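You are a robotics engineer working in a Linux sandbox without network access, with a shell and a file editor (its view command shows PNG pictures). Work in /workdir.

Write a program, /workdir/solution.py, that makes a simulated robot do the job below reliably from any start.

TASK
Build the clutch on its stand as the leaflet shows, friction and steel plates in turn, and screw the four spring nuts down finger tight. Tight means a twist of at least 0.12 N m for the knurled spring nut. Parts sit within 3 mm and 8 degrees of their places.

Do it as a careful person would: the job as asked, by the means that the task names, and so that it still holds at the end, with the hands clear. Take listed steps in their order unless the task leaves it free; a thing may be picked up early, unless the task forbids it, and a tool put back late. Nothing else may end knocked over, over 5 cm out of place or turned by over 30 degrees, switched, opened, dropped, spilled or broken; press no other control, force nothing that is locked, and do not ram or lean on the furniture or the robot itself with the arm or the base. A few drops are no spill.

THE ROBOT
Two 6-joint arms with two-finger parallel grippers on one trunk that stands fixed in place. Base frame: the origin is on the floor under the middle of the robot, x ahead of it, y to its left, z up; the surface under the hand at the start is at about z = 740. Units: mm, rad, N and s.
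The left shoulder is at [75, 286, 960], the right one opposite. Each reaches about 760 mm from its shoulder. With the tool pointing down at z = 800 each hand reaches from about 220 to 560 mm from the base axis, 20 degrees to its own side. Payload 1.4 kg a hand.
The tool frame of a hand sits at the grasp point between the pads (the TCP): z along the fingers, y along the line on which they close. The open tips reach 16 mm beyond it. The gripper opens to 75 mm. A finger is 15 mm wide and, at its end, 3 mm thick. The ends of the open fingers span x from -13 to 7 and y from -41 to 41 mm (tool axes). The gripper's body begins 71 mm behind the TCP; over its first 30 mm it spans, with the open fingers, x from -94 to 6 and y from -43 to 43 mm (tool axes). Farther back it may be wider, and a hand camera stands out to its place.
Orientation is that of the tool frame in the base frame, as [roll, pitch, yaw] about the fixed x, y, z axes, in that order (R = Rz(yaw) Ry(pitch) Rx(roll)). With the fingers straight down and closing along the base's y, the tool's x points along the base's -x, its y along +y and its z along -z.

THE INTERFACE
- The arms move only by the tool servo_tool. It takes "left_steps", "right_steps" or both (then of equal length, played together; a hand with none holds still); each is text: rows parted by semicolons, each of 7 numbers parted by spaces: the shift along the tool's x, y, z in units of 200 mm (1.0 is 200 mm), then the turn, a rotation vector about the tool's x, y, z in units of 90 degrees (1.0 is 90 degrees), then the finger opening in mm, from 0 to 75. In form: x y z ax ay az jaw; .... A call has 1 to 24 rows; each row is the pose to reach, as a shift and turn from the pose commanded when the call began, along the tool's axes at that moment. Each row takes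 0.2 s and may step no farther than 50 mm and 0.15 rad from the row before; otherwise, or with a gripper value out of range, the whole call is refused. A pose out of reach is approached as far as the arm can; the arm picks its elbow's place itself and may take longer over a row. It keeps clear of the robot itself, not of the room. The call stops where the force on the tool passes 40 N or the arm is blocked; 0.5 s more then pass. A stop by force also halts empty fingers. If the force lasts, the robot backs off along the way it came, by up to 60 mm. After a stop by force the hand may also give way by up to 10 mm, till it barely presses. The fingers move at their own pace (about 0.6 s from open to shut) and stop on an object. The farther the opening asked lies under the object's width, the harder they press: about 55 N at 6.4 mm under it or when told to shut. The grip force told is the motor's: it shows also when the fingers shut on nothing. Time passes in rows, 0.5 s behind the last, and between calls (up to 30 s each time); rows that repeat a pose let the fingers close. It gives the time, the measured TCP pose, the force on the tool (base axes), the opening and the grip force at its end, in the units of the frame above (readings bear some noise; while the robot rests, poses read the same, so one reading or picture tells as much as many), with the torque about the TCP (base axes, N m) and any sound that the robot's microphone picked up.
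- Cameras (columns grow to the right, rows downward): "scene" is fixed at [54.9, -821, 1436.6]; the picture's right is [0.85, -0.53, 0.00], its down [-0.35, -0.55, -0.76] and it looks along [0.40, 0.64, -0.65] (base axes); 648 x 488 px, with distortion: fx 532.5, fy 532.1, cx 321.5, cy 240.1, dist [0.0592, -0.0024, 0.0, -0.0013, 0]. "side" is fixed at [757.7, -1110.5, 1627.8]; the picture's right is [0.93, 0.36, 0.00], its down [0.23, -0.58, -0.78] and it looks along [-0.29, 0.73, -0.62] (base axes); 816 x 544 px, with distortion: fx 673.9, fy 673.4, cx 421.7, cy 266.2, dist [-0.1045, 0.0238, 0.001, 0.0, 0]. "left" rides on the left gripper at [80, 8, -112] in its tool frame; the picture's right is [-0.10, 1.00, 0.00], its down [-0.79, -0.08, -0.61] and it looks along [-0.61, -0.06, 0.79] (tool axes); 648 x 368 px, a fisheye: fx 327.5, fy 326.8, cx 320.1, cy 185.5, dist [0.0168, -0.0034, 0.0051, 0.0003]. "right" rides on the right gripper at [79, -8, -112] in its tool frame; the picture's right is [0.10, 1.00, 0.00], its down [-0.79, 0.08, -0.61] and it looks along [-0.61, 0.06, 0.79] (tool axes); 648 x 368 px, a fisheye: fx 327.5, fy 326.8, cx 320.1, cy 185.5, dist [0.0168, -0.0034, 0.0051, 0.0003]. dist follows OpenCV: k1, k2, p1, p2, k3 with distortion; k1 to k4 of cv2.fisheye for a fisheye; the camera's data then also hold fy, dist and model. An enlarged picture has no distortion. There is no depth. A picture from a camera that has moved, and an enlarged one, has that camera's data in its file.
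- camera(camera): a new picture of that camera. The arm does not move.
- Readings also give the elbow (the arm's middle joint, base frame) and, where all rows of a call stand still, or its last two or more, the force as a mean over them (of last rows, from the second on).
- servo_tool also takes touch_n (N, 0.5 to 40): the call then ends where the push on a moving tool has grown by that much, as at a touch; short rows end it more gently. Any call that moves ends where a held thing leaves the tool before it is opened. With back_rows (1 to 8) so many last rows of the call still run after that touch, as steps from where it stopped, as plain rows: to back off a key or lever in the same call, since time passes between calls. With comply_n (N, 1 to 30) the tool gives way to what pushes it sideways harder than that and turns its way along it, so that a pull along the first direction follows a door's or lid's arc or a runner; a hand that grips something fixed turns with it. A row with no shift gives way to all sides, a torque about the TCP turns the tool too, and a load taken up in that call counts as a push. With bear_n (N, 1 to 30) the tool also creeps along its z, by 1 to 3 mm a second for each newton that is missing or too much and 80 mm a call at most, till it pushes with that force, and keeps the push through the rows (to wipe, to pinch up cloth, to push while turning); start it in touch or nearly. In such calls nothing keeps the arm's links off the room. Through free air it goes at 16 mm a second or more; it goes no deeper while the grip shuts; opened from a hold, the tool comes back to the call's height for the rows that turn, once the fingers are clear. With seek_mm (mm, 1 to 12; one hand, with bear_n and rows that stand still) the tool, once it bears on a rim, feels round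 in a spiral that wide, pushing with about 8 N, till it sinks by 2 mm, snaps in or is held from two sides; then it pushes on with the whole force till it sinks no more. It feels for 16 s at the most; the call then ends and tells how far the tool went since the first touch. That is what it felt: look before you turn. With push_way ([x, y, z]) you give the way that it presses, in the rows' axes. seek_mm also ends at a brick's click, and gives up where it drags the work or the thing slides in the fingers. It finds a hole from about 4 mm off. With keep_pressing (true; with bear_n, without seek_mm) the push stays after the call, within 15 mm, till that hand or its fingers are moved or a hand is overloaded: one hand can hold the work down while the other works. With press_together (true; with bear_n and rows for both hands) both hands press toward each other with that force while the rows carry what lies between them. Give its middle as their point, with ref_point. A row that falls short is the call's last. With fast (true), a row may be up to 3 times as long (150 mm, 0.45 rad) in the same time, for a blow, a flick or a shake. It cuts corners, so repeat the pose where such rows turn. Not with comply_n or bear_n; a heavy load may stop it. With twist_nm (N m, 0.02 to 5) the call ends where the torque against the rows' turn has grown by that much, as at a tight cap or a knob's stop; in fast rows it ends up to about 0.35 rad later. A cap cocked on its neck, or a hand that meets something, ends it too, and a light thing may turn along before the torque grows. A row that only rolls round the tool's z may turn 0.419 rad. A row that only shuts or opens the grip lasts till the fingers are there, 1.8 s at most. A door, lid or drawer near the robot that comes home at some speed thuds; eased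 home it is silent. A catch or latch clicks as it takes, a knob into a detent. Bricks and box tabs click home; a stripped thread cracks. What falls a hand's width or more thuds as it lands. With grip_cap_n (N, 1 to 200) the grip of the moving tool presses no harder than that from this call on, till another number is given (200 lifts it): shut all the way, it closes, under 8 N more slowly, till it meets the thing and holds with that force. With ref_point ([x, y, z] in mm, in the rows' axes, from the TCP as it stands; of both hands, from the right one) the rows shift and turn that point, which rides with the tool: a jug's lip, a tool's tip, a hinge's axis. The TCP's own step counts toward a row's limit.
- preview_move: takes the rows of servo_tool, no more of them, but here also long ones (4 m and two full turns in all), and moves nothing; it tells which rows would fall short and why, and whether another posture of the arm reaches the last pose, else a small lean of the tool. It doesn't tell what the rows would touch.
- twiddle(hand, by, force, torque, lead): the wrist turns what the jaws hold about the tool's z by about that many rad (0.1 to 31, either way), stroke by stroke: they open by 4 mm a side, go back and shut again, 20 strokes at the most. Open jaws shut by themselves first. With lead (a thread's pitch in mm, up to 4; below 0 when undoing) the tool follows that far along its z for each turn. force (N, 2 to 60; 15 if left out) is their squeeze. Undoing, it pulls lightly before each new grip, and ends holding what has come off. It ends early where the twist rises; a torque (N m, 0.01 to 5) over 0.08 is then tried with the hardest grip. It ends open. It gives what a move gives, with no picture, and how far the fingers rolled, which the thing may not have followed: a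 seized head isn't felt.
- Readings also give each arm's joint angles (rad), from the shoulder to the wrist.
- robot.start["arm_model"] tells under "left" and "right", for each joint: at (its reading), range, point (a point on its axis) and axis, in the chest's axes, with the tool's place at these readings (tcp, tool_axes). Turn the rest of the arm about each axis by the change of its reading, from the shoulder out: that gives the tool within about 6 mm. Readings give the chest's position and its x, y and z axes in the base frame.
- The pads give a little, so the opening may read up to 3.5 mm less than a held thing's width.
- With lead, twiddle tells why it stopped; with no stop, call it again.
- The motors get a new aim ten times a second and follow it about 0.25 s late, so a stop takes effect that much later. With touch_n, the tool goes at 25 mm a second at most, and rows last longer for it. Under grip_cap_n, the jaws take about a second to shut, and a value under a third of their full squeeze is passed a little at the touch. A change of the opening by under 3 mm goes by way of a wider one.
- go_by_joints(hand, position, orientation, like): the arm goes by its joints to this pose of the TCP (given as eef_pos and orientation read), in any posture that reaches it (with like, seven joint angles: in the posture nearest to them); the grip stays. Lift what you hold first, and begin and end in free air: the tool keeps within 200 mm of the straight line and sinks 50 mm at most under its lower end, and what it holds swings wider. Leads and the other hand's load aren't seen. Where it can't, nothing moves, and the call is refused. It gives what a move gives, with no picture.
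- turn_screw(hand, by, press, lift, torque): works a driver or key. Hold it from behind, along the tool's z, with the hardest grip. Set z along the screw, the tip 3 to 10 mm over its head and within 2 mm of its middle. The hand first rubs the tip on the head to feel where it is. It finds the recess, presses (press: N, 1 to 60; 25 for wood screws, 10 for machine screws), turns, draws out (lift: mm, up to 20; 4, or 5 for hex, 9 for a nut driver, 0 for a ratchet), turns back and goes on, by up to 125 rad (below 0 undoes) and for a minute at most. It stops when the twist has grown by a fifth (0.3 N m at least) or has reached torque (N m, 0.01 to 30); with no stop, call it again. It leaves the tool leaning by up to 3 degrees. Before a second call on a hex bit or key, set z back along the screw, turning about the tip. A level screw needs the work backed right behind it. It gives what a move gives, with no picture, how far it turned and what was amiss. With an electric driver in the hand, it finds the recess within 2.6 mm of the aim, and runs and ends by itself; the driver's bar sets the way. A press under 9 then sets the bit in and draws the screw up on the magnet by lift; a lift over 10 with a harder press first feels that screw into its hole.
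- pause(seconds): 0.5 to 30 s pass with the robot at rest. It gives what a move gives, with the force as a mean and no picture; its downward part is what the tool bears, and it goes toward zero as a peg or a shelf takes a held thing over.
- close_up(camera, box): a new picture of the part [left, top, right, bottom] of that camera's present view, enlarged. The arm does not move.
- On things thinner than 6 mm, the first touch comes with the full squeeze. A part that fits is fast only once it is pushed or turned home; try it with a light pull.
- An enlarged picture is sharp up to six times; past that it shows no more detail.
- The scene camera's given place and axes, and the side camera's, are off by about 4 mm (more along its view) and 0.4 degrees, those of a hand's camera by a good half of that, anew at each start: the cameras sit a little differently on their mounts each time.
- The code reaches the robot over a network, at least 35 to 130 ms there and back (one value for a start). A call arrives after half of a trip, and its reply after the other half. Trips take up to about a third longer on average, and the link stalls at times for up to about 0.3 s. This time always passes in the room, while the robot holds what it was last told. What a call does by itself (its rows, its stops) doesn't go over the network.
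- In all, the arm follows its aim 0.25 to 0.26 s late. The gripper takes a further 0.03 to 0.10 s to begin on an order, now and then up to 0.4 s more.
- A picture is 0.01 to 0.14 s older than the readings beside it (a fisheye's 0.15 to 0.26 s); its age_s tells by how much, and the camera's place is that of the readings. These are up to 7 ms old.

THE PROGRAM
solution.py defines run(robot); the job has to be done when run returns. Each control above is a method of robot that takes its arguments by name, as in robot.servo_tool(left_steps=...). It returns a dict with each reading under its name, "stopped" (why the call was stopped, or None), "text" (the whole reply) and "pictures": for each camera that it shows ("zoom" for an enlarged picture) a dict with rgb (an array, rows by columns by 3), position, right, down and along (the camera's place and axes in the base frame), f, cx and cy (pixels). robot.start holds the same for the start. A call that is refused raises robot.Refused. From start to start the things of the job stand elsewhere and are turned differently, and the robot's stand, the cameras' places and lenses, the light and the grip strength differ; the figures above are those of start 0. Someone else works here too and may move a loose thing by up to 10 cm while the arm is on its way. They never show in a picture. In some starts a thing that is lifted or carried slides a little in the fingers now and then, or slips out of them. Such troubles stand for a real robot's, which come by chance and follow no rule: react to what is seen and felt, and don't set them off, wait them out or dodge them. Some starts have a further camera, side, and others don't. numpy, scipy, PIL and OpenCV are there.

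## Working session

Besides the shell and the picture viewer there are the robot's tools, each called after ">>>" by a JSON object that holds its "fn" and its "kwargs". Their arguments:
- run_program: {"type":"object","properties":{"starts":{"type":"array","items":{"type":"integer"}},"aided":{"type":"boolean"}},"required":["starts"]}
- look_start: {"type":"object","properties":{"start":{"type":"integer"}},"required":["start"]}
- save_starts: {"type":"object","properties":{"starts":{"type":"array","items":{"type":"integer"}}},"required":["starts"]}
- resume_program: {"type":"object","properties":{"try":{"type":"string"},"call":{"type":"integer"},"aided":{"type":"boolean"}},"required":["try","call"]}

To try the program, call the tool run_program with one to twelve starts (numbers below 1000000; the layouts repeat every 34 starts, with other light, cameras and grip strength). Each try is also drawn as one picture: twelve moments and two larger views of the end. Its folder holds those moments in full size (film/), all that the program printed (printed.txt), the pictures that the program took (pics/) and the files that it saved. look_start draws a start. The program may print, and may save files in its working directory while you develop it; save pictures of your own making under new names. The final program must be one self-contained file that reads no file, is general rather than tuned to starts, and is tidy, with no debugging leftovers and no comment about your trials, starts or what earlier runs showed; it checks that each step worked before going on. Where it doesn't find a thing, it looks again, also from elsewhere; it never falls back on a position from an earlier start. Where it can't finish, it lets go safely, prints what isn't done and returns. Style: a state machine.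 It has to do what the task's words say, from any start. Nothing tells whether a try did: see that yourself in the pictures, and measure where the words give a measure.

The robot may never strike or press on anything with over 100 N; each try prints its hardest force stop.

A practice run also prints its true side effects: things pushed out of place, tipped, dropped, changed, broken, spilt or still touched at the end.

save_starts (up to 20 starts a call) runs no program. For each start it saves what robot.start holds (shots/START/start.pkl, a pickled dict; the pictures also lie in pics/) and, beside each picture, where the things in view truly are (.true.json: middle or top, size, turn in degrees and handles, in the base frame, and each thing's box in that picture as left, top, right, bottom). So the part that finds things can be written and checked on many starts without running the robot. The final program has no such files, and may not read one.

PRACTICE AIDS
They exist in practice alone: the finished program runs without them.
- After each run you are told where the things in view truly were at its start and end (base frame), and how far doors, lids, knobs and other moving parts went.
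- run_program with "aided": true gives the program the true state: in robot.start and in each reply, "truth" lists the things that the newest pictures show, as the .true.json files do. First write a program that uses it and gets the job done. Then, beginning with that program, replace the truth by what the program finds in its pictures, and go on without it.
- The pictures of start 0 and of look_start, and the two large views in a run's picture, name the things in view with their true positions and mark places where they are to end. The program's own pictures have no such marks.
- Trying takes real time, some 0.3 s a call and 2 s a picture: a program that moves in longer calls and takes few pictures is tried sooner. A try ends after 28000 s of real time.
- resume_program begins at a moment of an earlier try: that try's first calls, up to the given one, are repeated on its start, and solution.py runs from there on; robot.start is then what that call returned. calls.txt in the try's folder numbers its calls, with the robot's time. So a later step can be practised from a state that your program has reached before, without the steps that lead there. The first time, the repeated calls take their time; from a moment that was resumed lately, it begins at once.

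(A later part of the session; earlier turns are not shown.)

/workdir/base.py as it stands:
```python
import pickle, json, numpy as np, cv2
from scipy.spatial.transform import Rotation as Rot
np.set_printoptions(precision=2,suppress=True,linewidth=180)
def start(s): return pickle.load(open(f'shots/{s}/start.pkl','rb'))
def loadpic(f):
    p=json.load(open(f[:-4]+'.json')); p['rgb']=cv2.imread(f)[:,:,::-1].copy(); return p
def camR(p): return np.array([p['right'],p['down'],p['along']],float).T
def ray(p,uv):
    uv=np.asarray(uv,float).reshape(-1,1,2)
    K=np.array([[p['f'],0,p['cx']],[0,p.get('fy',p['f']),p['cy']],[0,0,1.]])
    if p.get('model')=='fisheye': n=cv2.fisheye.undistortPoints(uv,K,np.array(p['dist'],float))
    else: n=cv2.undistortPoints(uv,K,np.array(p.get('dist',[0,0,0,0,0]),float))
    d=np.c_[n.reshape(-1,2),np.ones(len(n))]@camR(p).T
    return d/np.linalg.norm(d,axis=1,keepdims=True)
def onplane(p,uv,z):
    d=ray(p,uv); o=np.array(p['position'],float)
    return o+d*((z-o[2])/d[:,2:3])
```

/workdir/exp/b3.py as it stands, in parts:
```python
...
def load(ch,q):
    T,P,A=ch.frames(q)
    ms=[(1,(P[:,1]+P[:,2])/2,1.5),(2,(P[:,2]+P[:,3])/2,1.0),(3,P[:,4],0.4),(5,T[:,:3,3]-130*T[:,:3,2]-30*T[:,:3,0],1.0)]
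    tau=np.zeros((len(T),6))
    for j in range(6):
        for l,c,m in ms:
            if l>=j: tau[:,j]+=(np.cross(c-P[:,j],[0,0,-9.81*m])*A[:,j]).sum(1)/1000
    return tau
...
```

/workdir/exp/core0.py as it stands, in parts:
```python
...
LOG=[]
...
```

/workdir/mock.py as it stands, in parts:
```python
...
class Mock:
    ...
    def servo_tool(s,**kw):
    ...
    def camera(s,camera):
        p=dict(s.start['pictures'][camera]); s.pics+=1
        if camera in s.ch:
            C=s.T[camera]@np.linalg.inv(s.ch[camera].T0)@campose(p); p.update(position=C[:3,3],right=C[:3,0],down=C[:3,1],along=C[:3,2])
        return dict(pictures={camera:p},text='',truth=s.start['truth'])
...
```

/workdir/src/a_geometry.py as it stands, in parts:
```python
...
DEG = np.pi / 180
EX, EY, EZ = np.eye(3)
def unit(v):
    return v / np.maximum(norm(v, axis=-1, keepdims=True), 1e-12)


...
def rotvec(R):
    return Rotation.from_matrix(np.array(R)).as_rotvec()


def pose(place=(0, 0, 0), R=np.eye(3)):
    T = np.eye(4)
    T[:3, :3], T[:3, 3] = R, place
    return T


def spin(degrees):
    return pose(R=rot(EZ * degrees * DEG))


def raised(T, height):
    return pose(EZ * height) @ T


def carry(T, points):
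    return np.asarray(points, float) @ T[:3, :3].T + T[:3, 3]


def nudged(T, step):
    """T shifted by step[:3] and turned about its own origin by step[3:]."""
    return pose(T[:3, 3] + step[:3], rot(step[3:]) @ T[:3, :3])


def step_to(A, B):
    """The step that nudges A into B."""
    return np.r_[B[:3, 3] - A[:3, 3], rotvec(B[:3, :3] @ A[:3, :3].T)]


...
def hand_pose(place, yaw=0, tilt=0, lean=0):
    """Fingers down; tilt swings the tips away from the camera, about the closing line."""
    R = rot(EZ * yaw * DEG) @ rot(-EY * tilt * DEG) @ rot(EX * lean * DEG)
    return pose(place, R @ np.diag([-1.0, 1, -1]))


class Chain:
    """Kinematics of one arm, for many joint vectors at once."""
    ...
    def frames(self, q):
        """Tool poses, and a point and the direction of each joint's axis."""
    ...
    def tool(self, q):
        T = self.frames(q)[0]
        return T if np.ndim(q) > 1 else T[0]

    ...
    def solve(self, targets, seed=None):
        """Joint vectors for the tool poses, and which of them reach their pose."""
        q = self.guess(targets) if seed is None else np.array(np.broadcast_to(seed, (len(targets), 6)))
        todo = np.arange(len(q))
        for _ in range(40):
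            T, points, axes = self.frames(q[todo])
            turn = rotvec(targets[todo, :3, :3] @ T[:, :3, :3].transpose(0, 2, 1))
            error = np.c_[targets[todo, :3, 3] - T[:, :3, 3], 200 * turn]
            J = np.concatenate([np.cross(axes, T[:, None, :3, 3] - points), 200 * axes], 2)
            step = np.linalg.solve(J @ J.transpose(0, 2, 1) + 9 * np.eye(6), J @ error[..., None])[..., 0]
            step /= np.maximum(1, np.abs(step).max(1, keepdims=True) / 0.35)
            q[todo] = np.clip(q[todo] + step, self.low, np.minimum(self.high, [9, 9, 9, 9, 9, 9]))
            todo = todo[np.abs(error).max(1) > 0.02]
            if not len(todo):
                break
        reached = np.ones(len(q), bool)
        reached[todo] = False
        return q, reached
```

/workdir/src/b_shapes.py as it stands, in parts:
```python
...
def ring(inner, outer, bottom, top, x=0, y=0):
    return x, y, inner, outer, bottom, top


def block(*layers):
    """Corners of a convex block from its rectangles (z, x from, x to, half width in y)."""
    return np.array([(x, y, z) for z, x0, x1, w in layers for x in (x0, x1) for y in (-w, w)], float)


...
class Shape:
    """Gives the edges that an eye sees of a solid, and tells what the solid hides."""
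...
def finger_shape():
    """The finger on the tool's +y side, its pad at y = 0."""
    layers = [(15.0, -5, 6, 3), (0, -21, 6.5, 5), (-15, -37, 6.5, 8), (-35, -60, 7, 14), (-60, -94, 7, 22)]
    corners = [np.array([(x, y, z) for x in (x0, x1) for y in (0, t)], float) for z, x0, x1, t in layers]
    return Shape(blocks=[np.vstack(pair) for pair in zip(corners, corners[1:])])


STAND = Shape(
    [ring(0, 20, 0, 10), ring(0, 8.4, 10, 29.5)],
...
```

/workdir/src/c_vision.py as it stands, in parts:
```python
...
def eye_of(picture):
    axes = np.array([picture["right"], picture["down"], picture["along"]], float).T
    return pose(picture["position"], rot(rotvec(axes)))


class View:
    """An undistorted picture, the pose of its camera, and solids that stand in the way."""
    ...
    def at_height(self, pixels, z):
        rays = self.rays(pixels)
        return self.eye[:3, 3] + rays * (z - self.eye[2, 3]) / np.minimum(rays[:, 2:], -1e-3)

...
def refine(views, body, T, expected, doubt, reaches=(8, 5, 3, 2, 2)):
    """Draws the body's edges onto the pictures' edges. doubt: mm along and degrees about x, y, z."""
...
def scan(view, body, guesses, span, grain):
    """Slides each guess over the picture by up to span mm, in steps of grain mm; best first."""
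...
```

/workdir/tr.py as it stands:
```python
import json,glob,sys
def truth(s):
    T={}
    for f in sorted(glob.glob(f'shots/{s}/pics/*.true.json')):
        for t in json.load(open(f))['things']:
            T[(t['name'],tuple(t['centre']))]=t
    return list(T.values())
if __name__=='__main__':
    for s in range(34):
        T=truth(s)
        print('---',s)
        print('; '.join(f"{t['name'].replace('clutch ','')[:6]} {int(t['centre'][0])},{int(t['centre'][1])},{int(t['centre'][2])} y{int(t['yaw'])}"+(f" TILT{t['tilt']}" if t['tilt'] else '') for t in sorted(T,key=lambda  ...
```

```bash
cd /workdir && cat > exp/b4.py <<'EOF'
exec(open('exp/b3.py').read().split('for run,s')[0])
for run,s in (('005_start0',0),('005_start19',19)):
  for side in ('right','left'):
    st=start(s); ch=Chain(st['arm_model'][side],np.array([0,0,960.]))
    X=[o for o in O if o[0]==run and o[1]==side]; q=np.array([o[2] for o in X]); M=np.array([o[5] for o in X])
    qc=ch.solve(np.array([o[4] for o in X]),q)[0]; way=np.clip((qc-q)/DEG/[0.25,.8,.5,.25,.25,.25],-1,1)
    C=inv(X[0][3])@X[0][8]; tau=load(ch,q); S0=X[0][8]@X[0][5]
    def res(x,use):
        dq=x[:6]+tau*x[19:25]*use[1]+np.tanh(tau/0.15)*x[25:31]*use[2]+way*x[31:37]*use[3]+(q-q.mean(0))*x[37:43]*use[4]
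        T=ch.tool(q+dq*DEG)@nudged(C,x[6:12]*[1,1,1,DEG,DEG,DEG]); S=pose(x[12:15])@spin(x[15]); r=[]
        for Ti,Mi in zip(T,M):
            r.append(step_to(S,Ti@Mi)/[1,1,1,DEG/4,DEG/4,DEG/4])
        return np.r_[np.ravel(r),x[:6]/[0.3,4,4,4,4,4],x[6:9]/5,x[9:12]/0.2,x[16:]/1]
    for use in ((0,1,1,0,0),(0,1,0,1,0),(0,1,1,1,1)):
        x0=np.zeros(43); x0[12:15]=S0[:3,3]
        x=least_squares(res,x0,args=(use,),loss='soft_l1').x; r=res(x,use)[:6*len(X)].reshape(-1,6)/[1,1,1,4,4,4]
        print(run,side,use,'rms',r.std(0),'mount',x[6:9].round(1),'S',x[12:16].round(1),'\n    c',x[19:25],'b',x[25:31],'way',x[31:37],'gain',x[37:43])
    if s==0 and side=='left':
        for k in range(len(X)): print((q[k]/DEG).round(0),tau[k,1:],r[k],'%.2f'%X[k][6])
EOF
python3 exp/b4.py
```

```text
005_start0 right (0, 1, 1, 0, 0) rms [1.82 2.44 1.09 0.34 0.16 0.19] mount [ 0.5  0.3 -1.8] S [ 498.3 -120.1  767.4   -0.7] 
    c [ 0.    0.09 -0.25  0.57 -0.23 -0.02] b [ 0.   -0.37  0.08  0.26 -0.2  -0.11] way [0. 0. 0. 0. 0. 0.] gain [0. 0. 0. 0. 0. 0.]
005_start0 right (0, 1, 0, 1, 0) rms [1.77 2.35 1.04 0.35 0.16 0.17] mount [ 0.2  0.1 -3.2] S [ 498.5 -120.1  769.    -0.7] 
    c [ 0.    0.08 -0.18  0.54 -0.9  -0.01] b [-0. -0.  0.  0. -0. -0.] way [-0.11  0.   -0.02 -0.04  0.11 -0.08] gain [0. 0. 0. 0. 0. 0.]
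005_start0 right (0, 1, 1, 1, 1) rms [1.85 2.24 1.04 0.33 0.17 0.19] mount [-0.1  0.1 -4.3] S [ 498.6 -120.1  770.4   -0.7] 
    c [-0.    0.13 -0.16  0.21 -0.13 -0.01] b [-0.   -0.49  0.05  0.28 -0.03 -0.1 ] way [-0.11  0.01 -0.   -0.03  0.1  -0.09] gain [-0.03 -0.05  0.27  0.17  0.36 -0.01]
005_start0 left (0, 1, 1, 0, 0) rms [1.67 1.93 1.81 0.39 0.55 0.18] mount [ 4.1  0.2 -5.7] S [495.3 -95.8 772.4   1. ] 
    c [-0.    0.04  0.17 -0.47 -0.03 -0.02] b [ 0.   -0.08 -0.04  0.48  0.17 -0.11] way [0. 0. 0. 0. 0. 0.] gain [0. 0. 0. 0. 0. 0.]
005_start0 left (0, 1, 0, 1, 0) rms [1.93 1.69 1.66 0.37 0.55 0.15] mount [ 3.6  0.3 -5.2] S [496.7 -97.4 772.3   0.9] 
    c [ 0.    0.05  0.41 -0.17  0.83  0.01] b [ 0.  0.  0. -0.  0.  0.] way [-0.16 -0.12 -0.03  0.01  0.   -0.12] gain [0. 0. 0. 0. 0. 0.]
005_start0 left (0, 1, 1, 1, 1) rms [1.84 1.64 1.69 0.39 0.54 0.14] mount [ 3.8  0.4 -4.4] S [497.6 -98.1 769.7   0.8] 
    c [-0.    0.04  0.44 -0.22 -0.14 -0.03] b [-0.   -0.04 -0.13  0.45  0.26 -0.2 ] way [-0.14 -0.11 -0.01  0.01 -0.   -0.06] gain [-0.19  0.23  0.25  0.31 -0.   -0.13]
[64. 31. 80. 43. 98. 15.] [ 9.51  5.26  0.6  -0.01  0.  ] [ 0.15 -0.75  2.46 -0.41  0.01  0.03] 0.41
[ 66.  12.  96.  64. 117.  52.] [ 6.66  4.96  0.27 -0.06  0.02] [ 0.88  0.11 -1.78 -0.15  0.21  0.  ] 0.42
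[ 46. -17. 129.  31.  81.  -7.] [ 3.11  5.49  0.84  0.03 -0.01] [-6.2   7.26  4.7  -0.17  0.11  0.3 ] 0.33
[ 25.  45.  63.  47.  76. -45.] [11.07  5.32  0.63 -0.    0.02] [ 1.6   0.2  -0.17 -0.11  0.08  0.02] 0.51
[ 21.  53.  36.  74.  68. -37.] [11.47  4.99  0.46  0.06 -0.01] [ 0.18 -0.15 -0.05  0.19  0.03 -0.15] 0.52
[ 52.  25.  80.  67.  96. -63.] [ 8.37  4.98  0.28 -0.16  0.02] [ 0.04 -2.35  0.38 -0.46  0.   -0.2 ] 0.45
[ 23.  29.  97.  17.  89. -17.] [ 9.16  5.18  0.84 -0.02  0.02] [ 0.49  1.2  -1.02  0.2   0.1  -0.14] 0.45
[ 53.   4. 112.  36.  98.  39.] [ 5.88  5.25  0.67  0.03 -0.03] [ 0.84 -1.14 -0.49 -0.12  0.    0.02] 0.42
[ 37.  16.  92.  63.  73. -44.] [ 7.26  4.95  0.27  0.01 -0.01] [ 0.41  0.3   0.64 -0.22  0.19  0.03] 0.45
[ 22.  16. 109.  40.  54. -70.] [7.1  4.82 0.45 0.1  0.01] [-0.74  1.25  0.39  0.07  0.23 -0.08] 0.41
[ 59.  24.  79.  55. 101.   3.] [ 8.6   5.23  0.53 -0.06  0.02] [ 1.39  0.06  0.76 -0.21  0.02  0.1 ] 0.45
[ 69.  30.  82.  73. 126.  98.] [ 8.84  4.7   0.05 -0.1   0.  ] [-2.44 -0.27  0.53 -0.35  0.66 -0.13] 0.44
[39. 34. 91. 25. 92. -3.] [ 9.64  5.11  0.72 -0.02  0.01] [ 2.53 -0.81  0.06 -0.27  0.05  0.17] 0.40
[ 60.   7. 104.  58.  89. -23.] [ 5.98  4.95  0.29 -0.05  0.01] [-0.04 -0.63  1.38 -0.44  0.18  0.12] 0.45
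[ 43.  12. 104.  35. 103.  30.] [ 6.97  5.28  0.69 -0.01 -0.01] [ 1.27  0.27 -1.5  -0.04 -0.    0.22] 0.44
[ 46.   9. 104.  48.  69. -36.] [ 6.39  5.15  0.51  0.05 -0.01] [-0.12 -0.54 -0.8  -0.32  0.22  0.12] 0.44
[ 11.  34.  65.  69.  67. -67.] [9.59 5.08 0.4  0.02 0.01] [-1.36 -0.3  -0.34  0.14  0.04 -0.25] 0.51
[ 63.  -2. 121.  22.  89.  12.] [ 5.15  5.42  0.88  0.03 -0.02] [-4.84  1.26  2.51 -0.31  0.47 -0.05] 0.37
[ 20.  38.  68.  75.  67. -93.] [ 9.86  4.82  0.13  0.01 -0.  ] [ 1.2   1.79  0.52 -0.01  0.07  0.25] 0.50
[ 21.  34.  78.  77.  52. -91.] [ 9.12  4.59 -0.06  0.11 -0.02] [-0.02  0.   -0.21  0.04  0.03 -0.15] 0.50
[ 70.  32.  69.  56. 111.  51.] [ 9.66  5.29  0.59 -0.02 -0.01] [-0.97 -0.08  1.32 -0.3   0.41  0.06] 0.48
[24. 23. 80. 59. 90. 25.] [ 8.39  5.14  0.44  0.06 -0.02] [-2.21 -0.9  -3.87  0.14  0.27 -0.1 ] 0.43
[ 58.  -8. 119.  35. 107.  29.] [ 4.33  5.48  0.81 -0.04 -0.01] [ 0.21 -1.88 -1.37 -0.28  0.05  0.06] 0.43
[ 26.  38.  76.  43.  65. -31.] [10.22  5.16  0.54  0.08 -0.02] [-0.13 -0.52  0.29  0.05  0.14 -0.02] 0.45
[ 36. -28. 143.  31.  91.  -9.] [ 1.61  5.38  0.77 -0.02  0.01] [ 2.23 -0.47 -1.67 -0.14 -0.    0.18] 0.41
[ 13.  23.  96.  30.  77. -13.] [ 8.44  5.28  0.73  0.04 -0.01] [-0.4   2.02 -0.93  0.39  0.12 -0.18] 0.44
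[ 14.  34.  83.  40.  80. -10.] [ 9.67  5.12  0.55  0.04 -0.01] [-0.56  1.63 -2.27  0.47  0.18 -0.13] 0.45
[ 26.  29.  69.  78.  69. -65.] [ 8.85  4.85  0.17  0.01 -0.01] [-1.17 -0.56 -0.73 -0.09  0.2  -0.06] 0.44
[52. 29. 99. 21. 79. -3.] [ 8.97  5.01  0.72  0.05 -0.02] [-1.29  0.3   3.42 -0.28  0.22 -0.02] 0.35
[ 78.  54.  51.  66. 125.  76.] [11.66  5.04  0.34 -0.09 -0.  ] [ 1.67  0.51  0.62  1.62 -2.74  0.05] 0.25
005_start19 right (0, 1, 1, 0, 0) rms [2.05 2.68 0.92 0.27 0.13 0.19] mount [ 2.4 -1.9 -3.1] S [ 507.  -115.6  766.4   -0.4] 
    c [-0.    0.07 -0.13  0.52  0.12  0.01] b [ 0.    0.11  0.06  0.18 -0.21  0.05] way [0. 0. 0. 0. 0. 0.] gain [0. 0. 0. 0. 0. 0.]
005_start19 right (0, 1, 0, 1, 0) rms [2.04 2.47 0.93 0.27 0.13 0.14] mount [ 2.1 -2.1 -4.3] S [ 507.3 -116.   766.7   -0.5] 
    c [-0.    0.07 -0.07  0.37 -0.57  0.18] b [ 0. -0.  0.  0.  0. -0.] way [-0.16 -0.06 -0.02 -0.02  0.06 -0.05] gain [0. 0. 0. 0. 0. 0.]
005_start19 right (0, 1, 1, 1, 1) rms [2.13 2.4  0.91 0.26 0.13 0.15] mount [ 1.7 -2.1 -5.2] S [ 507.6 -115.9  768.6   -0.5] 
    c [ 0.    0.07  0.06 -0.06 -0.02  0.01] b [ 0.   -0.15 -0.01  0.23 -0.08  0.09] way [-0.16 -0.05 -0.01 -0.02  0.05 -0.02] gain [-0.05  0.21  0.2  -0.09  0.16 -0.05]
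005_start19 left (0, 1, 1, 0, 0) rms [2.84 1.43 2.23 0.5  0.37 0.26] mount [ 0.4 -2.5 -6. ] S [ 512.9 -110.6  771.5    0.1] 
    c [-0.    0.05  0.16 -0.59  0.06  0.02] b [ 0.   -0.05 -0.03  0.33 -0.21  0.11] way [0. 0. 0. 0. 0. 0.] gain [0. 0. 0. 0. 0. 0.]
005_start19 left (0, 1, 0, 1, 0) rms [2.81 1.36 2.18 0.5  0.36 0.24] mount [ 1.  -2.6 -4.2] S [ 512.9 -110.9  769.8    0.1] 
    c [ 0.    0.05  0.07 -0.06 -0.65  0.13] b [-0.  0.  0. -0.  0. -0.] way [-0.11 -0.09 -0.1  -0.01 -0.04 -0.07] gain [0. 0. 0. 0. 0. 0.]
005_start19 left (0, 1, 1, 1, 1) rms [2.66 1.3  1.97 0.49 0.37 0.27] mount [ 0.3 -2.3 -3.4] S [ 514.9 -113.   770.6   -0. ] 
    c [ 0.    0.1   0.32 -0.58 -0.14 -0.01] b [ 0.   -0.04 -0.12  0.25 -0.41 -0.09] way [-0.09 -0.12 -0.14 -0.02 -0.04 -0.02] gain [-0.36 -0.03  0.41 -0.21 -0.64 -0.17]
```

```bash
cd /workdir && sed -i 's/np.minimum(self.high, \[9, 9, 9, 9, 9, 9\])/self.high/' src/a_geometry.py && python3 - <<'EOF'
s=open('/workdir/src/b_shapes.py').read()
s=s[:s.index('STAND = Shape(')]+'''FINGER = finger_shape()
STAND = Shape(
    [ring(0, 20.8, 0, 10), ring(0, 8.4, 10, 29.7)],
    [block((-12, -60.5, 60.5, 60.5), (0, -59.7, 59.7, 59.7)),
     block((29.7, -5.9, 5.9, 5.9), (38.6, -5.9, 5.9, 5.9), (42.5, -3.1, 3.1, 3.1))],
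    spacing=3)


def alone(shape):
    return [(shape, np.eye(4))]


def fingers(opening):
    side = pose(EY * opening / 2)
    return [(FINGER, side), (FINGER, np.diag([1.0, -1, 1, 1]) @ side)]
'''
open('/workdir/src/b_shapes.py','w').write(s)
EOF
cat > src/d_arm.py <<'EOF'


# ---------------------------------------------------------------------------
# One arm: soft joints with friction, read at the motors, and a camera on the hand.
# ---------------------------------------------------------------------------

class Trouble(Exception):
    """A step did not work out."""


class Arm:
    FRICTION = np.array([0.3, 0.95, 0.6, 0.3, 0.3, 0.3]) * DEG  # how far each joint trails its aim
    BACKLASH = np.array([0.14, 0, 0, 0, 0, 0.08]) * DEG         # how far each link trails its motor
    CLOSE_ENOUGH = np.array([0.04, 0.04, 0.05, 0.08, 0.08, 0.15]) * DEG

    def __init__(self, robot, side):
        start = robot.start
        self.robot, self.side = robot, side
        self.chain = Chain(start["arm_model"][side], np.array(start["chest position"]))
        self.q = self.chain.zero
        self.play = np.zeros(6)
        self.read(start)
        self.aim, self.way = self.q.copy(), np.zeros(6)
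        self.jaw = float(np.clip(self.opening, 0, 75))
        self.offsets, self.shift = np.zeros(6), np.zeros(3)
        picture = start["pictures"].get(side) or robot.camera(camera=side)["pictures"][side]
        self.mount = inv(self.chain.tool(self.q)) @ eye_of(picture)
        self.lens = picture["f"], np.array([picture["cx"], picture["cy"]]), np.array(picture["rgb"].shape[1::-1])

    def read(self, reply):
        q = np.array(reply[self.side + "_joint angles"])[Chain.JOINTS]
        self.play = np.clip(self.play - (q - self.q), -self.BACKLASH, self.BACKLASH)
        self.q = q
        self.opening = reply[self.side + "_opening"]
        self.force = np.array(reply[self.side + "_ft_force"])
        self.torque = np.array(reply[self.side + "_ft_torque"])

    @property
    def links(self):
        return self.q + self.play

    @property
    def tool(self):
        return pose(self.shift) @ self.chain.tool(self.links + self.offsets)

    def solve(self, targets, seed=None):
        """Link angles that bring the true tool to the targets."""
        targets = pose(-self.shift) @ np.array(targets).reshape(-1, 4, 4)
        q, reached = self.chain.solve(targets, None if seed is None else seed + self.offsets)
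        q -= self.offsets
        margin = np.minimum(q - self.chain.low, self.chain.high - q).min(1)
        elbow = self.chain.frames(q)[1][:, 1:4]
        bend = (unit(elbow[:, 1] - elbow[:, 0]) * unit(elbow[:, 2] - elbow[:, 1])).sum(1)
        return q, reached & (margin > 2 * DEG) & (bend < np.cos(22 * DEG))

    def angles_for(self, targets):
        q, reached = self.solve(targets, self.links)
        if not reached.all():
            q, reached = self.solve(targets)
        if not reached.all():
            raise Trouble("a pose is out of reach")
        return q

    def send(self, aims, jaws=None, **options):
        """Plays joint aims as rows, splitting steps that are too long. Tells why it stopped, if it did."""
        jaws = np.broadcast_to(self.jaw if jaws is None else jaws, len(aims))
        limit = np.array([47, 0.14]) * (3 if options.get("fast") else 1)
        rows, last = [], self.aim
        for aim, jaw in zip(aims, jaws):
            count = 1
            while True:
                piece = np.linspace(last, aim, count + 1)
                T = self.chain.tool(piece)
                step = inv(T[:-1]) @ T[1:]
                length = max(norm(step[:, :3, 3], axis=1).max() / limit[0],
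                             norm(rotvec(step[:, :3, :3]), axis=1).max() / limit[1])
                if length <= 1:
                    break
                count = max(count + 1, int(count * length))
            rows += [(q, jaw) for q in piece[1:]]
            last = aim
        for first in range(0, len(rows), 24):
            batch = rows[first:first + 24]
            steps = inv(self.chain.tool(self.aim)) @ self.chain.tool(np.array([q for q, _ in batch]))
            numbers = np.c_[steps[:, :3, 3] / 200, rotvec(steps[:, :3, :3]) / (np.pi / 2), [j for _, j in batch]]
            text = "; ".join(" ".join("%.6f" % x for x in row) for row in numbers)
            reply = self.robot.servo_tool(**{self.side + "_steps": text}, **options)
            self.read(reply)
            self.aim, self.jaw = batch[-1]
            if reply["stopped"]:
                self.aim, self.way = self.q.copy(), np.zeros(6)
                return reply["stopped"]
        return None

    def travel(self, q, jaw=None):
        """Goes through free air to the link angles q."""
        way = np.where(np.abs(q - self.links) > 0.3 * DEG, np.sign(q - self.links), self.way)
        aim = q + way * (self.FRICTION + self.BACKLASH)
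        stopped = self.send([aim, aim], jaw)
        if stopped:
            raise Trouble(stopped)
        self.way = way

    def settle(self, target, onward, rounds=3):
        """Comes exactly to target, each joint from the side that leads on toward the pose onward."""
        goal, beyond = self.angles_for([target, onward])
        way = np.where((np.abs(beyond - goal) > 0.1 * DEG) | (self.way == 0), np.sign(beyond - goal + 1e-9), self.way)
        for _ in range(rounds):
            short = (goal - self.links) * way
            back = (way != self.way) | (short < -self.CLOSE_ENOUGH)
            if not back.any() and (short < self.CLOSE_ENOUGH).all():
                break
            lag = self.aim - self.q + (way - self.way) * self.FRICTION
            aim = goal + way * self.BACKLASH + lag
            swing = way * back * (2.2 * self.FRICTION + 2 * self.BACKLASH + 0.3 * DEG)
            rows = [aim - swing] * 2 + [aim - 0.2 * swing] if back.any() else []
            stopped = self.send(rows + [aim, aim])
            if stopped:
                raise Trouble(stopped)
            self.way = way
            self.play = np.where(back, -way * self.BACKLASH, self.play)

    def look(self, point=None, radius=None, box=None):
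        """An enlarged picture of the ball about point, or of a box of the camera's view."""
        tool = self.tool
        eye = tool @ self.mount
        if box is None:
            f, centre, size = self.lens
            local = carry(inv(eye), point)
            middle = centre + f * np.arctan2(norm(local[:2]), local[2]) * unit(local[:2])
            half = np.clip(f * np.arctan(radius / norm(local)), 54, size[1] / 2 - 1)
            middle = np.clip(middle, half, size - 1 - half)
            box = np.r_[middle - half, middle + half]
        picture = self.robot.close_up(camera=self.side, box=[int(x) for x in box])["pictures"]["zoom"]
        return View(picture, eye, [(shape, tool @ T) for shape, T in fingers(self.opening)])
EOF
cat > exp/g1.py <<'EOF'


import pickle
np.set_printoptions(precision=2,suppress=True,linewidth=200)
D=[]
def snap(a,tag,**kw):
    raw={}
    cu=a.robot.close_up
    v=a.look(**{k:kw.pop(k) for k in ('point','radius','box') if k in kw})
    D.append(dict(tag=tag,side=a.side,links=a.links,q=a.q,opening=a.opening,tool=a.tool,eye=v.eye,mount=a.mount,**kw,pic=a.robot.last)); return v
class Rec:
    def __init__(s,r): s.r=r; s.start=r.start; s.servo_tool=r.servo_tool; s.camera=r.camera
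    def close_up(s,**kw):
        r=s.r.close_up(**kw); s.last=r['pictures']['zoom']; return r
def calibrate(arms,obs,S0):
    def res(x):
        S=pose(x[18:21])@spin(x[21]); r=[]
        for k,a in enumerate(arms):
            o=[(l,M) for s,l,M in obs if s==a.side]
            if not o: continue
            T=pose(x[9*k+6:9*k+9])@a.chain.tool(np.array([l for l,_ in o])+x[9*k:9*k+6]*DEG)@a.mount
            r+=[step_to(S,t@M)/[2,2,2,.4*DEG,.4*DEG,.4*DEG] for t,(_,M) in zip(T,o)]
        return np.r_[np.ravel(r),x[:18]/np.tile([1,1,1,4,4,4,3,3,3],2)]
    x=least_squares(res,np.r_[np.zeros(18),S0[:3,3],0],loss='soft_l1').x
    for k,a in enumerate(arms): a.offsets=x[9*k:9*k+6]*DEG; a.shift=x[9*k+6:9*k+9]
    return pose(x[18:21])@spin(x[21]),x
def run(robot):
    TR=robot.start['truth']; robot=Rec(robot)
    R=Arm(robot,'right'); L=Arm(robot,'left'); arms=[R,L]
    w=[t for t in TR if t['name']=='thrust washer'][0]['centre']
    S=pose([w[0]+187,w[1]-112,762.]); obs=[]
    def park(a):
        s=1 if a.side=='left' else -1
        a.travel(a.angles_for([hand_pose([200,s*560,1000],yaw=s*60)])[0])
    def go(a,Ts):
        q,ok=a.solve(Ts)
        if not ok.any(): return False
        a.travel(q[ok.argmax()]); return True
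    for a,b in ((L,R),(R,L)):
        park(b)
        az=np.degrees(np.arctan2(S[1,3]-a.chain.points[0,1],S[0,3]-60))
        for yaw,tilt,lean in ((0,10,0),(-35,20,10),(35,20,-10),(0,-10,0),(-50,0,-15),(50,0,15),(0,35,0)):
            if not go(a,[hand_pose(S[:3,3],az+yaw*k,tilt+dt,lean*k)@pose([-x,0,-z]) for dt in(0,10,20) for k in (1,.6) for x,z in ((-40,135),(-60,190))]): continue
            v=snap(a,'cal',point=S[:3,3]+[0,0,10],radius=125 if len([o for o in obs if o[0]==a.side])<2 else 100)
            c=scan(v,alone(STAND),[S@spin(y) for y in (-6,0,6)],70,3)[0]
            f=refine([v],alone(STAND),c.T,c.T,[20,20,20,5,5,5],(24,16,10,6,3,2,2))
            if f.match>0.3: obs.append((a.side,a.links,inv(v.eye)@f.T)); S,x=calibrate(arms,obs,S)
            else: print('bad',a.side,f.match)
        ys=(340,110) if a is L else (-120,-360,-600)
        for k,y in enumerate(ys):
            for x in (270,430,590)[::(-1)**k]:
                if go(a,[hand_pose([x,y,750],yaw,t)@pose([30,0,-h]) for h in (250,210) for t in (0,15,-15,30) for yaw in (0,np.degrees(np.arctan2(y-a.chain.points[0,1],x-60)))]):
                    snap(a,'survey',box=[140,0,507,367])
                else: print('no survey',x,y)
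    print('S',S[:3,3],x if 0 else '',R.offsets/DEG,L.offsets/DEG,R.shift,L.shift)
    things=[(t['name'],np.array(t['centre']),max(t['size']),t) for t in TR]
    for d in [d for d in D if d['tag']=='survey']:
        v=View(d['pic'],d['eye']); m=(v.rgb[...,2]>1.6*v.rgb[...,0]+15).astype(np.uint8)
        nl,lab,st,ce=cv2.connectedComponentsWithStats(m)
        for k in range(1,nl):
            p=v.at_height(ce[k],756)[0]
            if st[k,4]>100 and p[0]<S[0,3]+150 and all(norm(p-t[1])>25 for t in things if t[0]=='nut'): things.append(('nut',p,16,None))
    now=R; seen={}
    for name,c,size,t in sorted(things,key=lambda t:t[1][1]):
        seen[name]=seen.get(name,0)+1
        if name in('friction plate','steel plate','clutch spring') and seen[name]>2 and not t['tilt']: continue
        a=L if c[1]>0 else R
        if a is not now: park(now); now=a
        az=np.degrees(np.arctan2(c[1]-a.chain.points[0,1],c[0]-60)); up=75 if size>60 else 55
        for tilts,dy in (((35,25,15,0),-15),((0,-15,10,20,45),25)):
            if c[0]>S[0,3]+50: tilts=(30,40)
            if c[0]>S[0,3]+120: up=75
            Ts=[hand_pose(c+[0,0,up],az+dy*k,tl) for tl in tilts for k in (1,0)]
            q,ok=a.solve(Ts)
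            if not ok.any(): continue
            if norm(a.tool[:2,3]-c[:2])>60 and a.tool[2,3]<860: go(a,[raised(a.tool,60),raised(a.tool,40)])
            if norm(a.tool[:2,3]-c[:2])>60: go(a,[raised(Ts[ok.argmax()],h) for h in (60,40)])
            a.travel(q[ok.argmax()]); snap(a,name,point=c,radius=size*0.6+22,t=t,c=c)
    go(now,[raised(now.tool,80),raised(now.tool,50)]); park(L)
    pickle.dump(dict(D=D,S=S,truth=TR,cal={a.side:(a.offsets,a.shift,a.mount) for a in arms},model=robot.start['arm_model']),open('g1.pkl','wb'))
    if robot.start['pictures']['scene']['position'][2]<0: return
    a=R; rng=np.random.default_rng(0); B=hand_pose(S[:3,3]+[-20,0,130],20,35); go(a,[B]); E=[]
    for i in range(8):
        T=nudged(B,np.r_[rng.normal(0,2,3),rng.normal(0,.01,3)]); e=[]
        for k in range(3):
            a.settle(T,raised(T,-20),1); e.append(step_to(T,a.tool)[:3])
        q0=a.links; g=a.angles_for([raised(T,-h) for h in (5,10,15,20,20)]); a.send(a.aim+g-a.angles_for([T])[0])
        print(*e,'down',step_to(raised(T,-20),a.tool)/[1,1,1,DEG,DEG,DEG],(a.aim-a.q)/DEG)
        a.travel(a.angles_for([B])[0])
EOF
cat > build.py <<'EOF'
import sys,glob
s=''.join(open(f).read() for f in sorted(glob.glob('/workdir/src/[a-z]_*.py')))
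for f in sys.argv[1:]: s+=open(f).read()
open('/workdir/solution.py','w').write(s)
EOF
python3 build.py exp/g1.py && python3 mock.py 0 2>&1 | tail -30
```

```text
bad left 0.12296043932578708
bad left 0.13742073522424803
bad left 0.19378218293541932
bad left 0.14758182218871194
bad right 0.1267009916149001
bad right 0.12270709427419219
bad right 0.12936985583782618
bad right 0.0930676908976217
bad right 0.16375905347841893
bad right 0.09573721165112092
bad right 0.16968224757558617
S [ 500. -110.  762.]  [0. 0. 0. 0. 0. 0.] [0. 0. 0. 0. 0. 0.] [0. 0. 0.] [0. 0. 0.]
[ 0.01 -0.    0.  ] [ 0.01 -0.    0.  ] [ 0.01 -0.    0.  ] down [-0.    0.01  0.01  0.    0.   -0.  ] [-0.04  0.03  0.02 -0.02  0.04 -0.04]
[ -6.33  -2.97 -20.5 ] [-0.01  0.03 -0.  ] [-0.01  0.03 -0.  ] down [-0.01  0.03  0.   -0.   -0.    0.  ] [-0.04  0.03  0.02 -0.02  0.04 -0.04]
[ -6.46  -2.95 -20.22] [-0.01  0.06 -0.  ] [-0.01  0.06 -0.  ] down [-0.02  0.05  0.    0.05  0.02 -0.09] [-0.05  0.03  0.02 -0.02  0.04 -0.04]
[ -6.34  -2.91 -20.47] [ 0.01 -0.02 -0.  ] [ 0.01 -0.02 -0.  ] down [ 0.01 -0.02  0.   -0.   -0.   -0.  ] [-0.04  0.03  0.02 -0.02  0.04 -0.04]
[ -6.36  -2.94 -20.45] [ 0.01 -0.02 -0.  ] [ 0.01 -0.02 -0.  ] down [ 0.01 -0.02  0.   -0.   -0.   -0.  ] [-0.04  0.03  0.02 -0.02  0.04 -0.04]
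[ -6.34  -2.9  -20.33] [ 0.01 -0.02 -0.  ] [ 0.01 -0.02 -0.  ] down [ 0.01 -0.02  0.   -0.   -0.   -0.01] [-0.04  0.03  0.02 -0.02  0.04 -0.04]
[ -6.3   -2.86 -20.38] [ 0.01 -0.02 -0.  ] [ 0.01 -0.02 -0.  ] down [ 0.01 -0.02  0.   -0.   -0.   -0.01] [-0.04  0.03  0.02 -0.02  0.04 -0.04]
[ -6.24  -2.84 -20.51] [ 0.01 -0.02 -0.  ] [ 0.01 -0.02 -0.  ] down [ 0.01 -0.02  0.   -0.   -0.   -0.01] [-0.04  0.03  0.02 -0.02  0.04 -0.03]
mock ok 286.8999999999947 173 84
```

>>> {"fn": "run_program", "kwargs": {"starts": [0,5], "aided": true}}

```text
start 0: the program ran to its end; ended at 250 s after 200 calls; force stops 0; side effects: none; picture: runs/009_start0/film.png
truly, at the start (base frame, mm): bronze bush middle [540.0, -20.0, 759.0], turned -179.0 degrees; clutch basket middle [357.0, 105.0, 764.0], turned -90.0 degrees; thrust washer middle [313.0, 2.0, 758.0], turned -90.0 degrees; clutch hub middle [295.0, -331.0, 776.0], turned 158.0 degrees; friction plate middle [513.0, 105.0, 758.0], turned -90.0 degrees; steel plate middle [513.0, -470.0, 758.0], turned -90.0 degrees; friction plate middle [513.0, 250.0, 758.0], turned -90.0 degrees; steel plate middle [357.0, -470.0, 758.0], turned -90.0 degrees; friction plate middle [357.0, 250.0, 758.0], turned -90.0 degrees; pressure plate middle [542.0, -334.0, 759.0], turned 31.0 degrees; release bearing middle [247.0, -58.0, 744.0], turned 67.0 degrees; clutch spring middle [240.0, 56.0, 750.0], turned -15.0 degrees; clutch spring middle [434.0, -346.0, 760.0], turned -107.0 degrees; clutch spring middle [416.0, -311.0, 760.0], turned -122.0 degrees; clutch spring middle [437.0, -245.0, 760.0], turned 157.0 degrees; lifter pin middle [418.0, -388.0, 760.0], turned 16.0 degrees
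truly, at the end (base frame, mm): bronze bush middle [540.0, -20.0, 759.0], turned -179.0 degrees; clutch basket middle [357.0, 105.0, 764.0], turned -90.0 degrees; thrust washer middle [313.0, 2.0, 758.0], turned -90.0 degrees; clutch hub middle [295.0, -331.0, 776.0], turned 158.0 degrees; friction plate middle [513.0, 105.0, 758.0], turned -90.0 degrees; steel plate middle [513.0, -470.0, 758.0], turned -90.0 degrees; friction plate middle [513.0, 250.0, 758.0], turned -90.0 degrees; steel plate middle [357.0, -470.0, 758.0], turned -90.0 degrees; friction plate middle [357.0, 250.0, 758.0], turned -90.0 degrees; pressure plate middle [542.0, -334.0, 759.0], turned 31.0 degrees; release bearing middle [247.0, -58.0, 744.0], turned 67.0 degrees; clutch spring middle [240.0, 56.0, 750.0], turned -15.0 degrees; clutch spring middle [434.0, -346.0, 760.0], turned -107.0 degrees; clutch spring middle [416.0, -311.0, 760.0], turned -122.0 degrees; clutch spring middle [437.0, -245.0, 760.0], turned 157.0 degrees; lifter pin middle [418.0, -388.0, 760.0], turned 16.0 degrees
S [ 498.38 -108.49  761.52]  [ 1.03  0.    0.52 -0.34  2.46 -1.56] [ 0.58  0.23  0.18  1.75  3.28 -4.88] [-0.19  1.44  0.32] [ 0.19 -1.44 -0.32]
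[-1.96 -0.97  1.79] [-0.74 -0.67 -3.92] [0.36 1.09 1.51] down [ 1.06  1.42  1.38 -0.11 -0.12 -0.03] [-1.3  -4.16  3.1  -0.36 -2.54 -0.61]
[ -3.72   0.17 -11.73] [-0.16 -2.44 -3.16] [-0.37  0.65  1.04] down [ 0.02  0.47  1.92 -0.03  0.29  0.03] [-1.14 -3.88  3.03 -0.54 -2.39 -0.69]
[ -3.37  -2.11 -15.45] [1.03 1.2  5.45] [-0.08  0.13 -3.68] down [-1.92 -0.38 -5.43 -0.32  0.79 -0.11] [-1.71 -4.06  2.87 -0.12 -2.86 -0.63]
[ -5.61   0.15 -14.92] [ 1.72  0.16 -1.44] [1.73 0.31 3.45] down [ 0.55 -0.24 -0.6  -0.22  0.48  0.03] [-1.53 -4.08  2.74  0.01 -2.79 -0.82]
[ -3.65   2.01 -12.52] [-0.76 -1.43 -3.82] [2.26 1.64 6.52] down [ 0.55 -0.19  4.08  0.22 -0.14  0.06] [-1.5  -3.84  2.85 -0.32 -2.37 -0.76]
[ -3.97   2.95 -16.26] [ 0.06 -0.43  0.17] [-1.48 -0.41 -2.06] down [-1.72 -0.52 -0.11 -0.12  0.5  -0.01] [-1.62 -3.99  3.   -0.46 -2.53 -0.7 ]
[ -3.74   2.3  -13.54] [-3.16  0.15 -2.51] [ 0.06 -0.24 -0.69] down [-0.15 -1.34  0.42 -0.22  0.38 -0.26] [-1.76 -3.87  2.81 -0.36 -2.56 -0.79]
[ -1.34   1.26 -13.18] [-2.31 -3.16 -3.82] [1.01 2.35 2.91] down [ 1.45  2.55  3.33  0.07 -0.04  0.45] [-1.23 -3.99  2.96 -0.1  -2.36 -0.44]

start 5: the program ran to its end; ended at 269 s after 197 calls; force stops 0; side effects: none; picture: runs/009_start5/film.png
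truly, at the start (base frame, mm): bronze bush middle [387.0, -57.0, 759.0], turned 54.0 degrees; clutch basket middle [307.0, 55.0, 764.0], turned -90.0 degrees; thrust washer middle [263.0, -48.0, 758.0], turned -90.0 degrees; clutch hub middle [307.0, -375.0, 776.0], turned -90.0 degrees; friction plate middle [463.0, 55.0, 758.0], turned -90.0 degrees; steel plate middle [463.0, -520.0, 758.0], turned -90.0 degrees; friction plate middle [463.0, 200.0, 758.0], turned -90.0 degrees; steel plate middle [307.0, -520.0, 758.0], turned -90.0 degrees; friction plate middle [307.0, 200.0, 758.0], turned -90.0 degrees; pressure plate middle [466.0, -395.0, 759.0], turned 171.0 degrees; release bearing middle [222.0, -427.0, 752.0], turned 118.0 degrees; clutch spring middle [210.0, 57.0, 750.0], turned -101.0 degrees; clutch spring middle [206.0, -336.0, 747.0], turned 91.0 degrees; clutch spring middle [531.0, -75.0, 760.0], turned 51.0 degrees; clutch spring middle [489.0, -252.0, 760.0], turned 117.0 degrees; lifter pin middle [404.0, -287.0, 760.0], turned -121.0 degrees
truly, at the end (base frame, mm): bronze bush middle [387.0, -57.0, 759.0], turned 54.0 degrees; clutch basket middle [307.0, 55.0, 764.0], turned -90.0 degrees; thrust washer middle [263.0, -48.0, 758.0], turned -90.0 degrees; clutch hub middle [307.0, -375.0, 776.0], turned -90.0 degrees; friction plate middle [463.0, 55.0, 758.0], turned -90.0 degrees; steel plate middle [463.0, -520.0, 758.0], turned -90.0 degrees; friction plate middle [463.0, 200.0, 758.0], turned -90.0 degrees; steel plate middle [307.0, -520.0, 758.0], turned -90.0 degrees; friction plate middle [307.0, 200.0, 758.0], turned -90.0 degrees; pressure plate middle [466.0, -395.0, 759.0], turned 171.0 degrees; release bearing middle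 [222.0, -427.0, 752.0], turned 118.0 degrees; clutch spring middle [210.0, 57.0, 750.0], turned -101.0 degrees; clutch spring middle [206.0, -336.0, 747.0], turned 91.0 degrees; clutch spring middle [531.0, -75.0, 760.0], turned 51.0 degrees; clutch spring middle [489.0, -252.0, 760.0], turned 117.0 degrees; lifter pin middle [404.0, -287.0, 760.0], turned -121.0 degrees
S [ 459.57 -157.48  765.15]  [ 0.32 -0.23  0.28 -2.66  1.21  0.55] [ 0.07  0.04  0.04 -1.87  1.43 -5.  ] [-0.21  0.44  0.28] [ 0.21 -0.44 -0.28]
[-137.97  101.1   -44.68] [-137.73  -50.      6.47] [ 10.84 -68.18 -40.74] down [ 16.5  -62.2  -43.47  -5.15  11.75   5.35] [-40.05  18.95 -34.47  31.45   7.3  -28.03]
[-136.71   98.85  -49.85] [-127.58  -51.76    3.18] [ 15.05 -63.14 -24.71] down [ 21.1  -58.52 -27.9   -5.32   9.24   2.73] [-40.04  18.34 -32.35  29.61   5.59 -28.23]
[-137.52  101.75  -46.65] [-137.26  -49.73    5.19] [ 16.01 -65.54 -35.38] down [ 22.32 -61.4  -39.52  -6.1   11.45   3.3 ] [-39.74  18.87 -32.12  29.17   7.03 -27.86]
[-136.67  102.49  -46.65] [-135.53  -49.83    8.17] [ 12.3  -62.87 -32.46] down [ 18.23 -58.32 -36.37  -6.83  11.12   3.15] [-39.56  19.23 -32.17  29.1    6.97 -27.53]
[-139.23   97.95  -46.85] [-131.94  -52.73    2.77] [ 17.27 -62.13 -22.49] down [ 21.66 -57.38 -27.24  -7.34  10.12   2.53] [-39.38  19.17 -31.59  27.6    6.13 -27.21]
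[-137.94   99.42  -48.18] [-132.18  -49.87    8.89] [ 15.75 -58.65 -33.2 ] down [ 20.69 -54.86 -36.86  -6.61  11.3    2.99] [-39.58  19.07 -31.91  28.86   7.04 -27.5 ]
[-137.15   98.67  -48.31] [-137.91  -50.15    9.43] [ 18.6  -59.93 -33.34] down [ 24.03 -55.87 -38.26  -6.92  10.7    3.4 ] [-39.48  19.54 -32.71  29.75   6.72 -27.53]
[-137.27   95.27  -41.95] [-127.47  -52.96    8.78] [ 15.1  -52.32 -24.22] down [ 20.06 -48.55 -28.94  -7.8   10.38   2.32] [-39.35  19.06 -30.97  27.46   6.59 -27.04]
```

```bash
cd /workdir && cat > exp/g2.py <<'EOF'


import pickle
np.set_printoptions(precision=2,suppress=True,linewidth=200)
class Rec:
    def __init__(s,r): s.r=r; s.start=r.start; s.camera=r.camera; s.close_up=r.close_up; s.texts=[]
    def servo_tool(s,**kw):
        r=s.r.servo_tool(**kw); s.texts.append(r['text']); return r
def run(robot):
    robot=Rec(robot); R=Arm(robot,'right'); L=Arm(robot,'left'); LOG=[]
    def log(a,tag): LOG.append((tag,a.aim.copy(),a.q.copy(),a.force.copy(),a.torque.copy(),robot.texts[-1]))
    L.travel(L.angles_for([hand_pose([200,560,1000],yaw=60)])[0]); log(L,'park')
    a=R; a.travel(a.angles_for([hand_pose([480,-120,900],20,35)])[0]); log(a,'go')
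    w=np.array([1,1,-1,1,1,1.])
    for sg in (1,-1):
        for k in range(28): a.send([a.aim+sg*w*np.array([.06,.12,.1,.08,.08,.08])*DEG]); log(a,'stair%d'%sg)
    for n in (1,4,12):
        for sg in (1,1,1,-1,-1,-1):
            a.send(np.linspace(a.aim,a.aim+sg*w*2*DEG,n+1)[1:]); log(a,'ramp%d'%n)
    for c,y,t in (([206,-336,800],-15,35),([206,-336,800],25,0),([210,57,800],80,35),([300,-300,900],0,0)):
        q,ok=a.solve([hand_pose(c,y,t)])
        if ok[0]: a.travel(q[0]); log(a,'far')
    pickle.dump(LOG,open('g2.pkl','wb'))
EOF
python3 build.py exp/g2.py && python3 mock.py 0 2>&1 | tail -3; python3 - <<'EOF'
import pickle,numpy as np
np.set_printoptions(precision=0,suppress=True,linewidth=200)
for s in (0,5):
    d=pickle.load(open(f'/workdir/runs/009_start{s}/g1.pkl','rb'))
    print([(x['tag'][-6:],x['side'][0],(x['tool'][:3,3]-x['c']).round(0).tolist()) for x in d['D'] if 'c' in x][:14])
EOF
```

```text
mock ok 82.30000000000041 79 0
[('nut', 'r', [0.0, 0.0, 59.0]), ('nut', 'r', [1.0, -2.0, 62.0]), (' plate', 'r', [-0.0, 1.0, 82.0]), (' plate', 'r', [2.0, -0.0, 83.0]), (' plate', 'r', [-2.0, -3.0, 84.0]), (' plate', 'r', [1.0, 0.0, 82.0]), ('er pin', 'r', [1.0, 1.0, 61.0]), ('er pin', 'r', [0.0, -1.0, 62.0]), ('spring', 'r', [0.0, 1.0, 65.0]), ('spring', 'r', [0.0, 3.0, 61.0]), (' plate', 'r', [0.0, 1.0, 80.0]), (' plate', 'r', [1.0, -2.0, 83.0]), ('ch hub', 'r', [-2.0, 1.0, 80.0]), ('ch hub', 'r', [-1.0, -1.0, 81.0])]
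[(' plate', 'r', [-3.0, 4.0, 70.0]), (' plate', 'r', [0.0, 1.0, 74.0]), (' plate', 'r', [-3.0, 2.0, 70.0]), (' plate', 'r', [-1.0, -0.0, 73.0]), ('earing', 'r', [5.0, -7.0, 70.0]), ('earing', 'r', [6.0, -11.0, 71.0]), (' plate', 'r', [2.0, 12.0, 64.0]), (' plate', 'r', [1.0, 8.0, 66.0]), ('ch hub', 'r', [1.0, 1.0, 63.0]), ('ch hub', 'r', [1.0, -1.0, 64.0]), ('spring', 'r', [31.0, -17.0, 146.0]), ('spring', 'r', [23.0, -18.0, 142.0]), ('er pin', 'r', [7.0, 40.0, 105.0]), ('er pin', 'r', [4.0, 37.0, 98.0])]
```

>>> {"fn": "run_program", "kwargs": {"starts": [5]}}

```text
start 5: the program ran to its end; ended at 88 s after 79 calls; force stops 0; side effects: none; picture: runs/010_start5/film.png
truly, at the start (base frame, mm): bronze bush middle [387.0, -57.0, 759.0], turned 54.0 degrees; clutch basket middle [307.0, 55.0, 764.0], turned -90.0 degrees; thrust washer middle [263.0, -48.0, 758.0], turned -90.0 degrees; clutch hub middle [307.0, -375.0, 776.0], turned -90.0 degrees; friction plate middle [463.0, 55.0, 758.0], turned -90.0 degrees; steel plate middle [463.0, -520.0, 758.0], turned -90.0 degrees; friction plate middle [463.0, 200.0, 758.0], turned -90.0 degrees; steel plate middle [307.0, -520.0, 758.0], turned -90.0 degrees; friction plate middle [307.0, 200.0, 758.0], turned -90.0 degrees; pressure plate middle [466.0, -395.0, 759.0], turned 171.0 degrees; release bearing middle [222.0, -427.0, 752.0], turned 118.0 degrees; clutch spring middle [210.0, 57.0, 750.0], turned -101.0 degrees; clutch spring middle [206.0, -336.0, 747.0], turned 91.0 degrees; clutch spring middle [531.0, -75.0, 760.0], turned 51.0 degrees; clutch spring middle [489.0, -252.0, 760.0], turned 117.0 degrees; lifter pin middle [404.0, -287.0, 760.0], turned -121.0 degrees
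truly, at the end (base frame, mm): bronze bush middle [387.0, -57.0, 759.0], turned 54.0 degrees; clutch basket middle [307.0, 55.0, 764.0], turned -90.0 degrees; thrust washer middle [263.0, -48.0, 758.0], turned -90.0 degrees; clutch hub middle [307.0, -375.0, 776.0], turned -90.0 degrees; friction plate middle [463.0, 55.0, 758.0], turned -90.0 degrees; steel plate middle [463.0, -520.0, 758.0], turned -90.0 degrees; friction plate middle [463.0, 200.0, 758.0], turned -90.0 degrees; steel plate middle [307.0, -520.0, 758.0], turned -90.0 degrees; friction plate middle [307.0, 200.0, 758.0], turned -90.0 degrees; pressure plate middle [466.0, -395.0, 759.0], turned 171.0 degrees; release bearing middle [222.0, -427.0, 752.0], turned 118.0 degrees; clutch spring middle [210.0, 57.0, 750.0], turned -101.0 degrees; clutch spring middle [206.0, -336.0, 747.0], turned 91.0 degrees; clutch spring middle [531.0, -75.0, 760.0], turned 51.0 degrees; clutch spring middle [489.0, -252.0, 760.0], turned 117.0 degrees; lifter pin middle [404.0, -287.0, 760.0], turned -121.0 degrees
```

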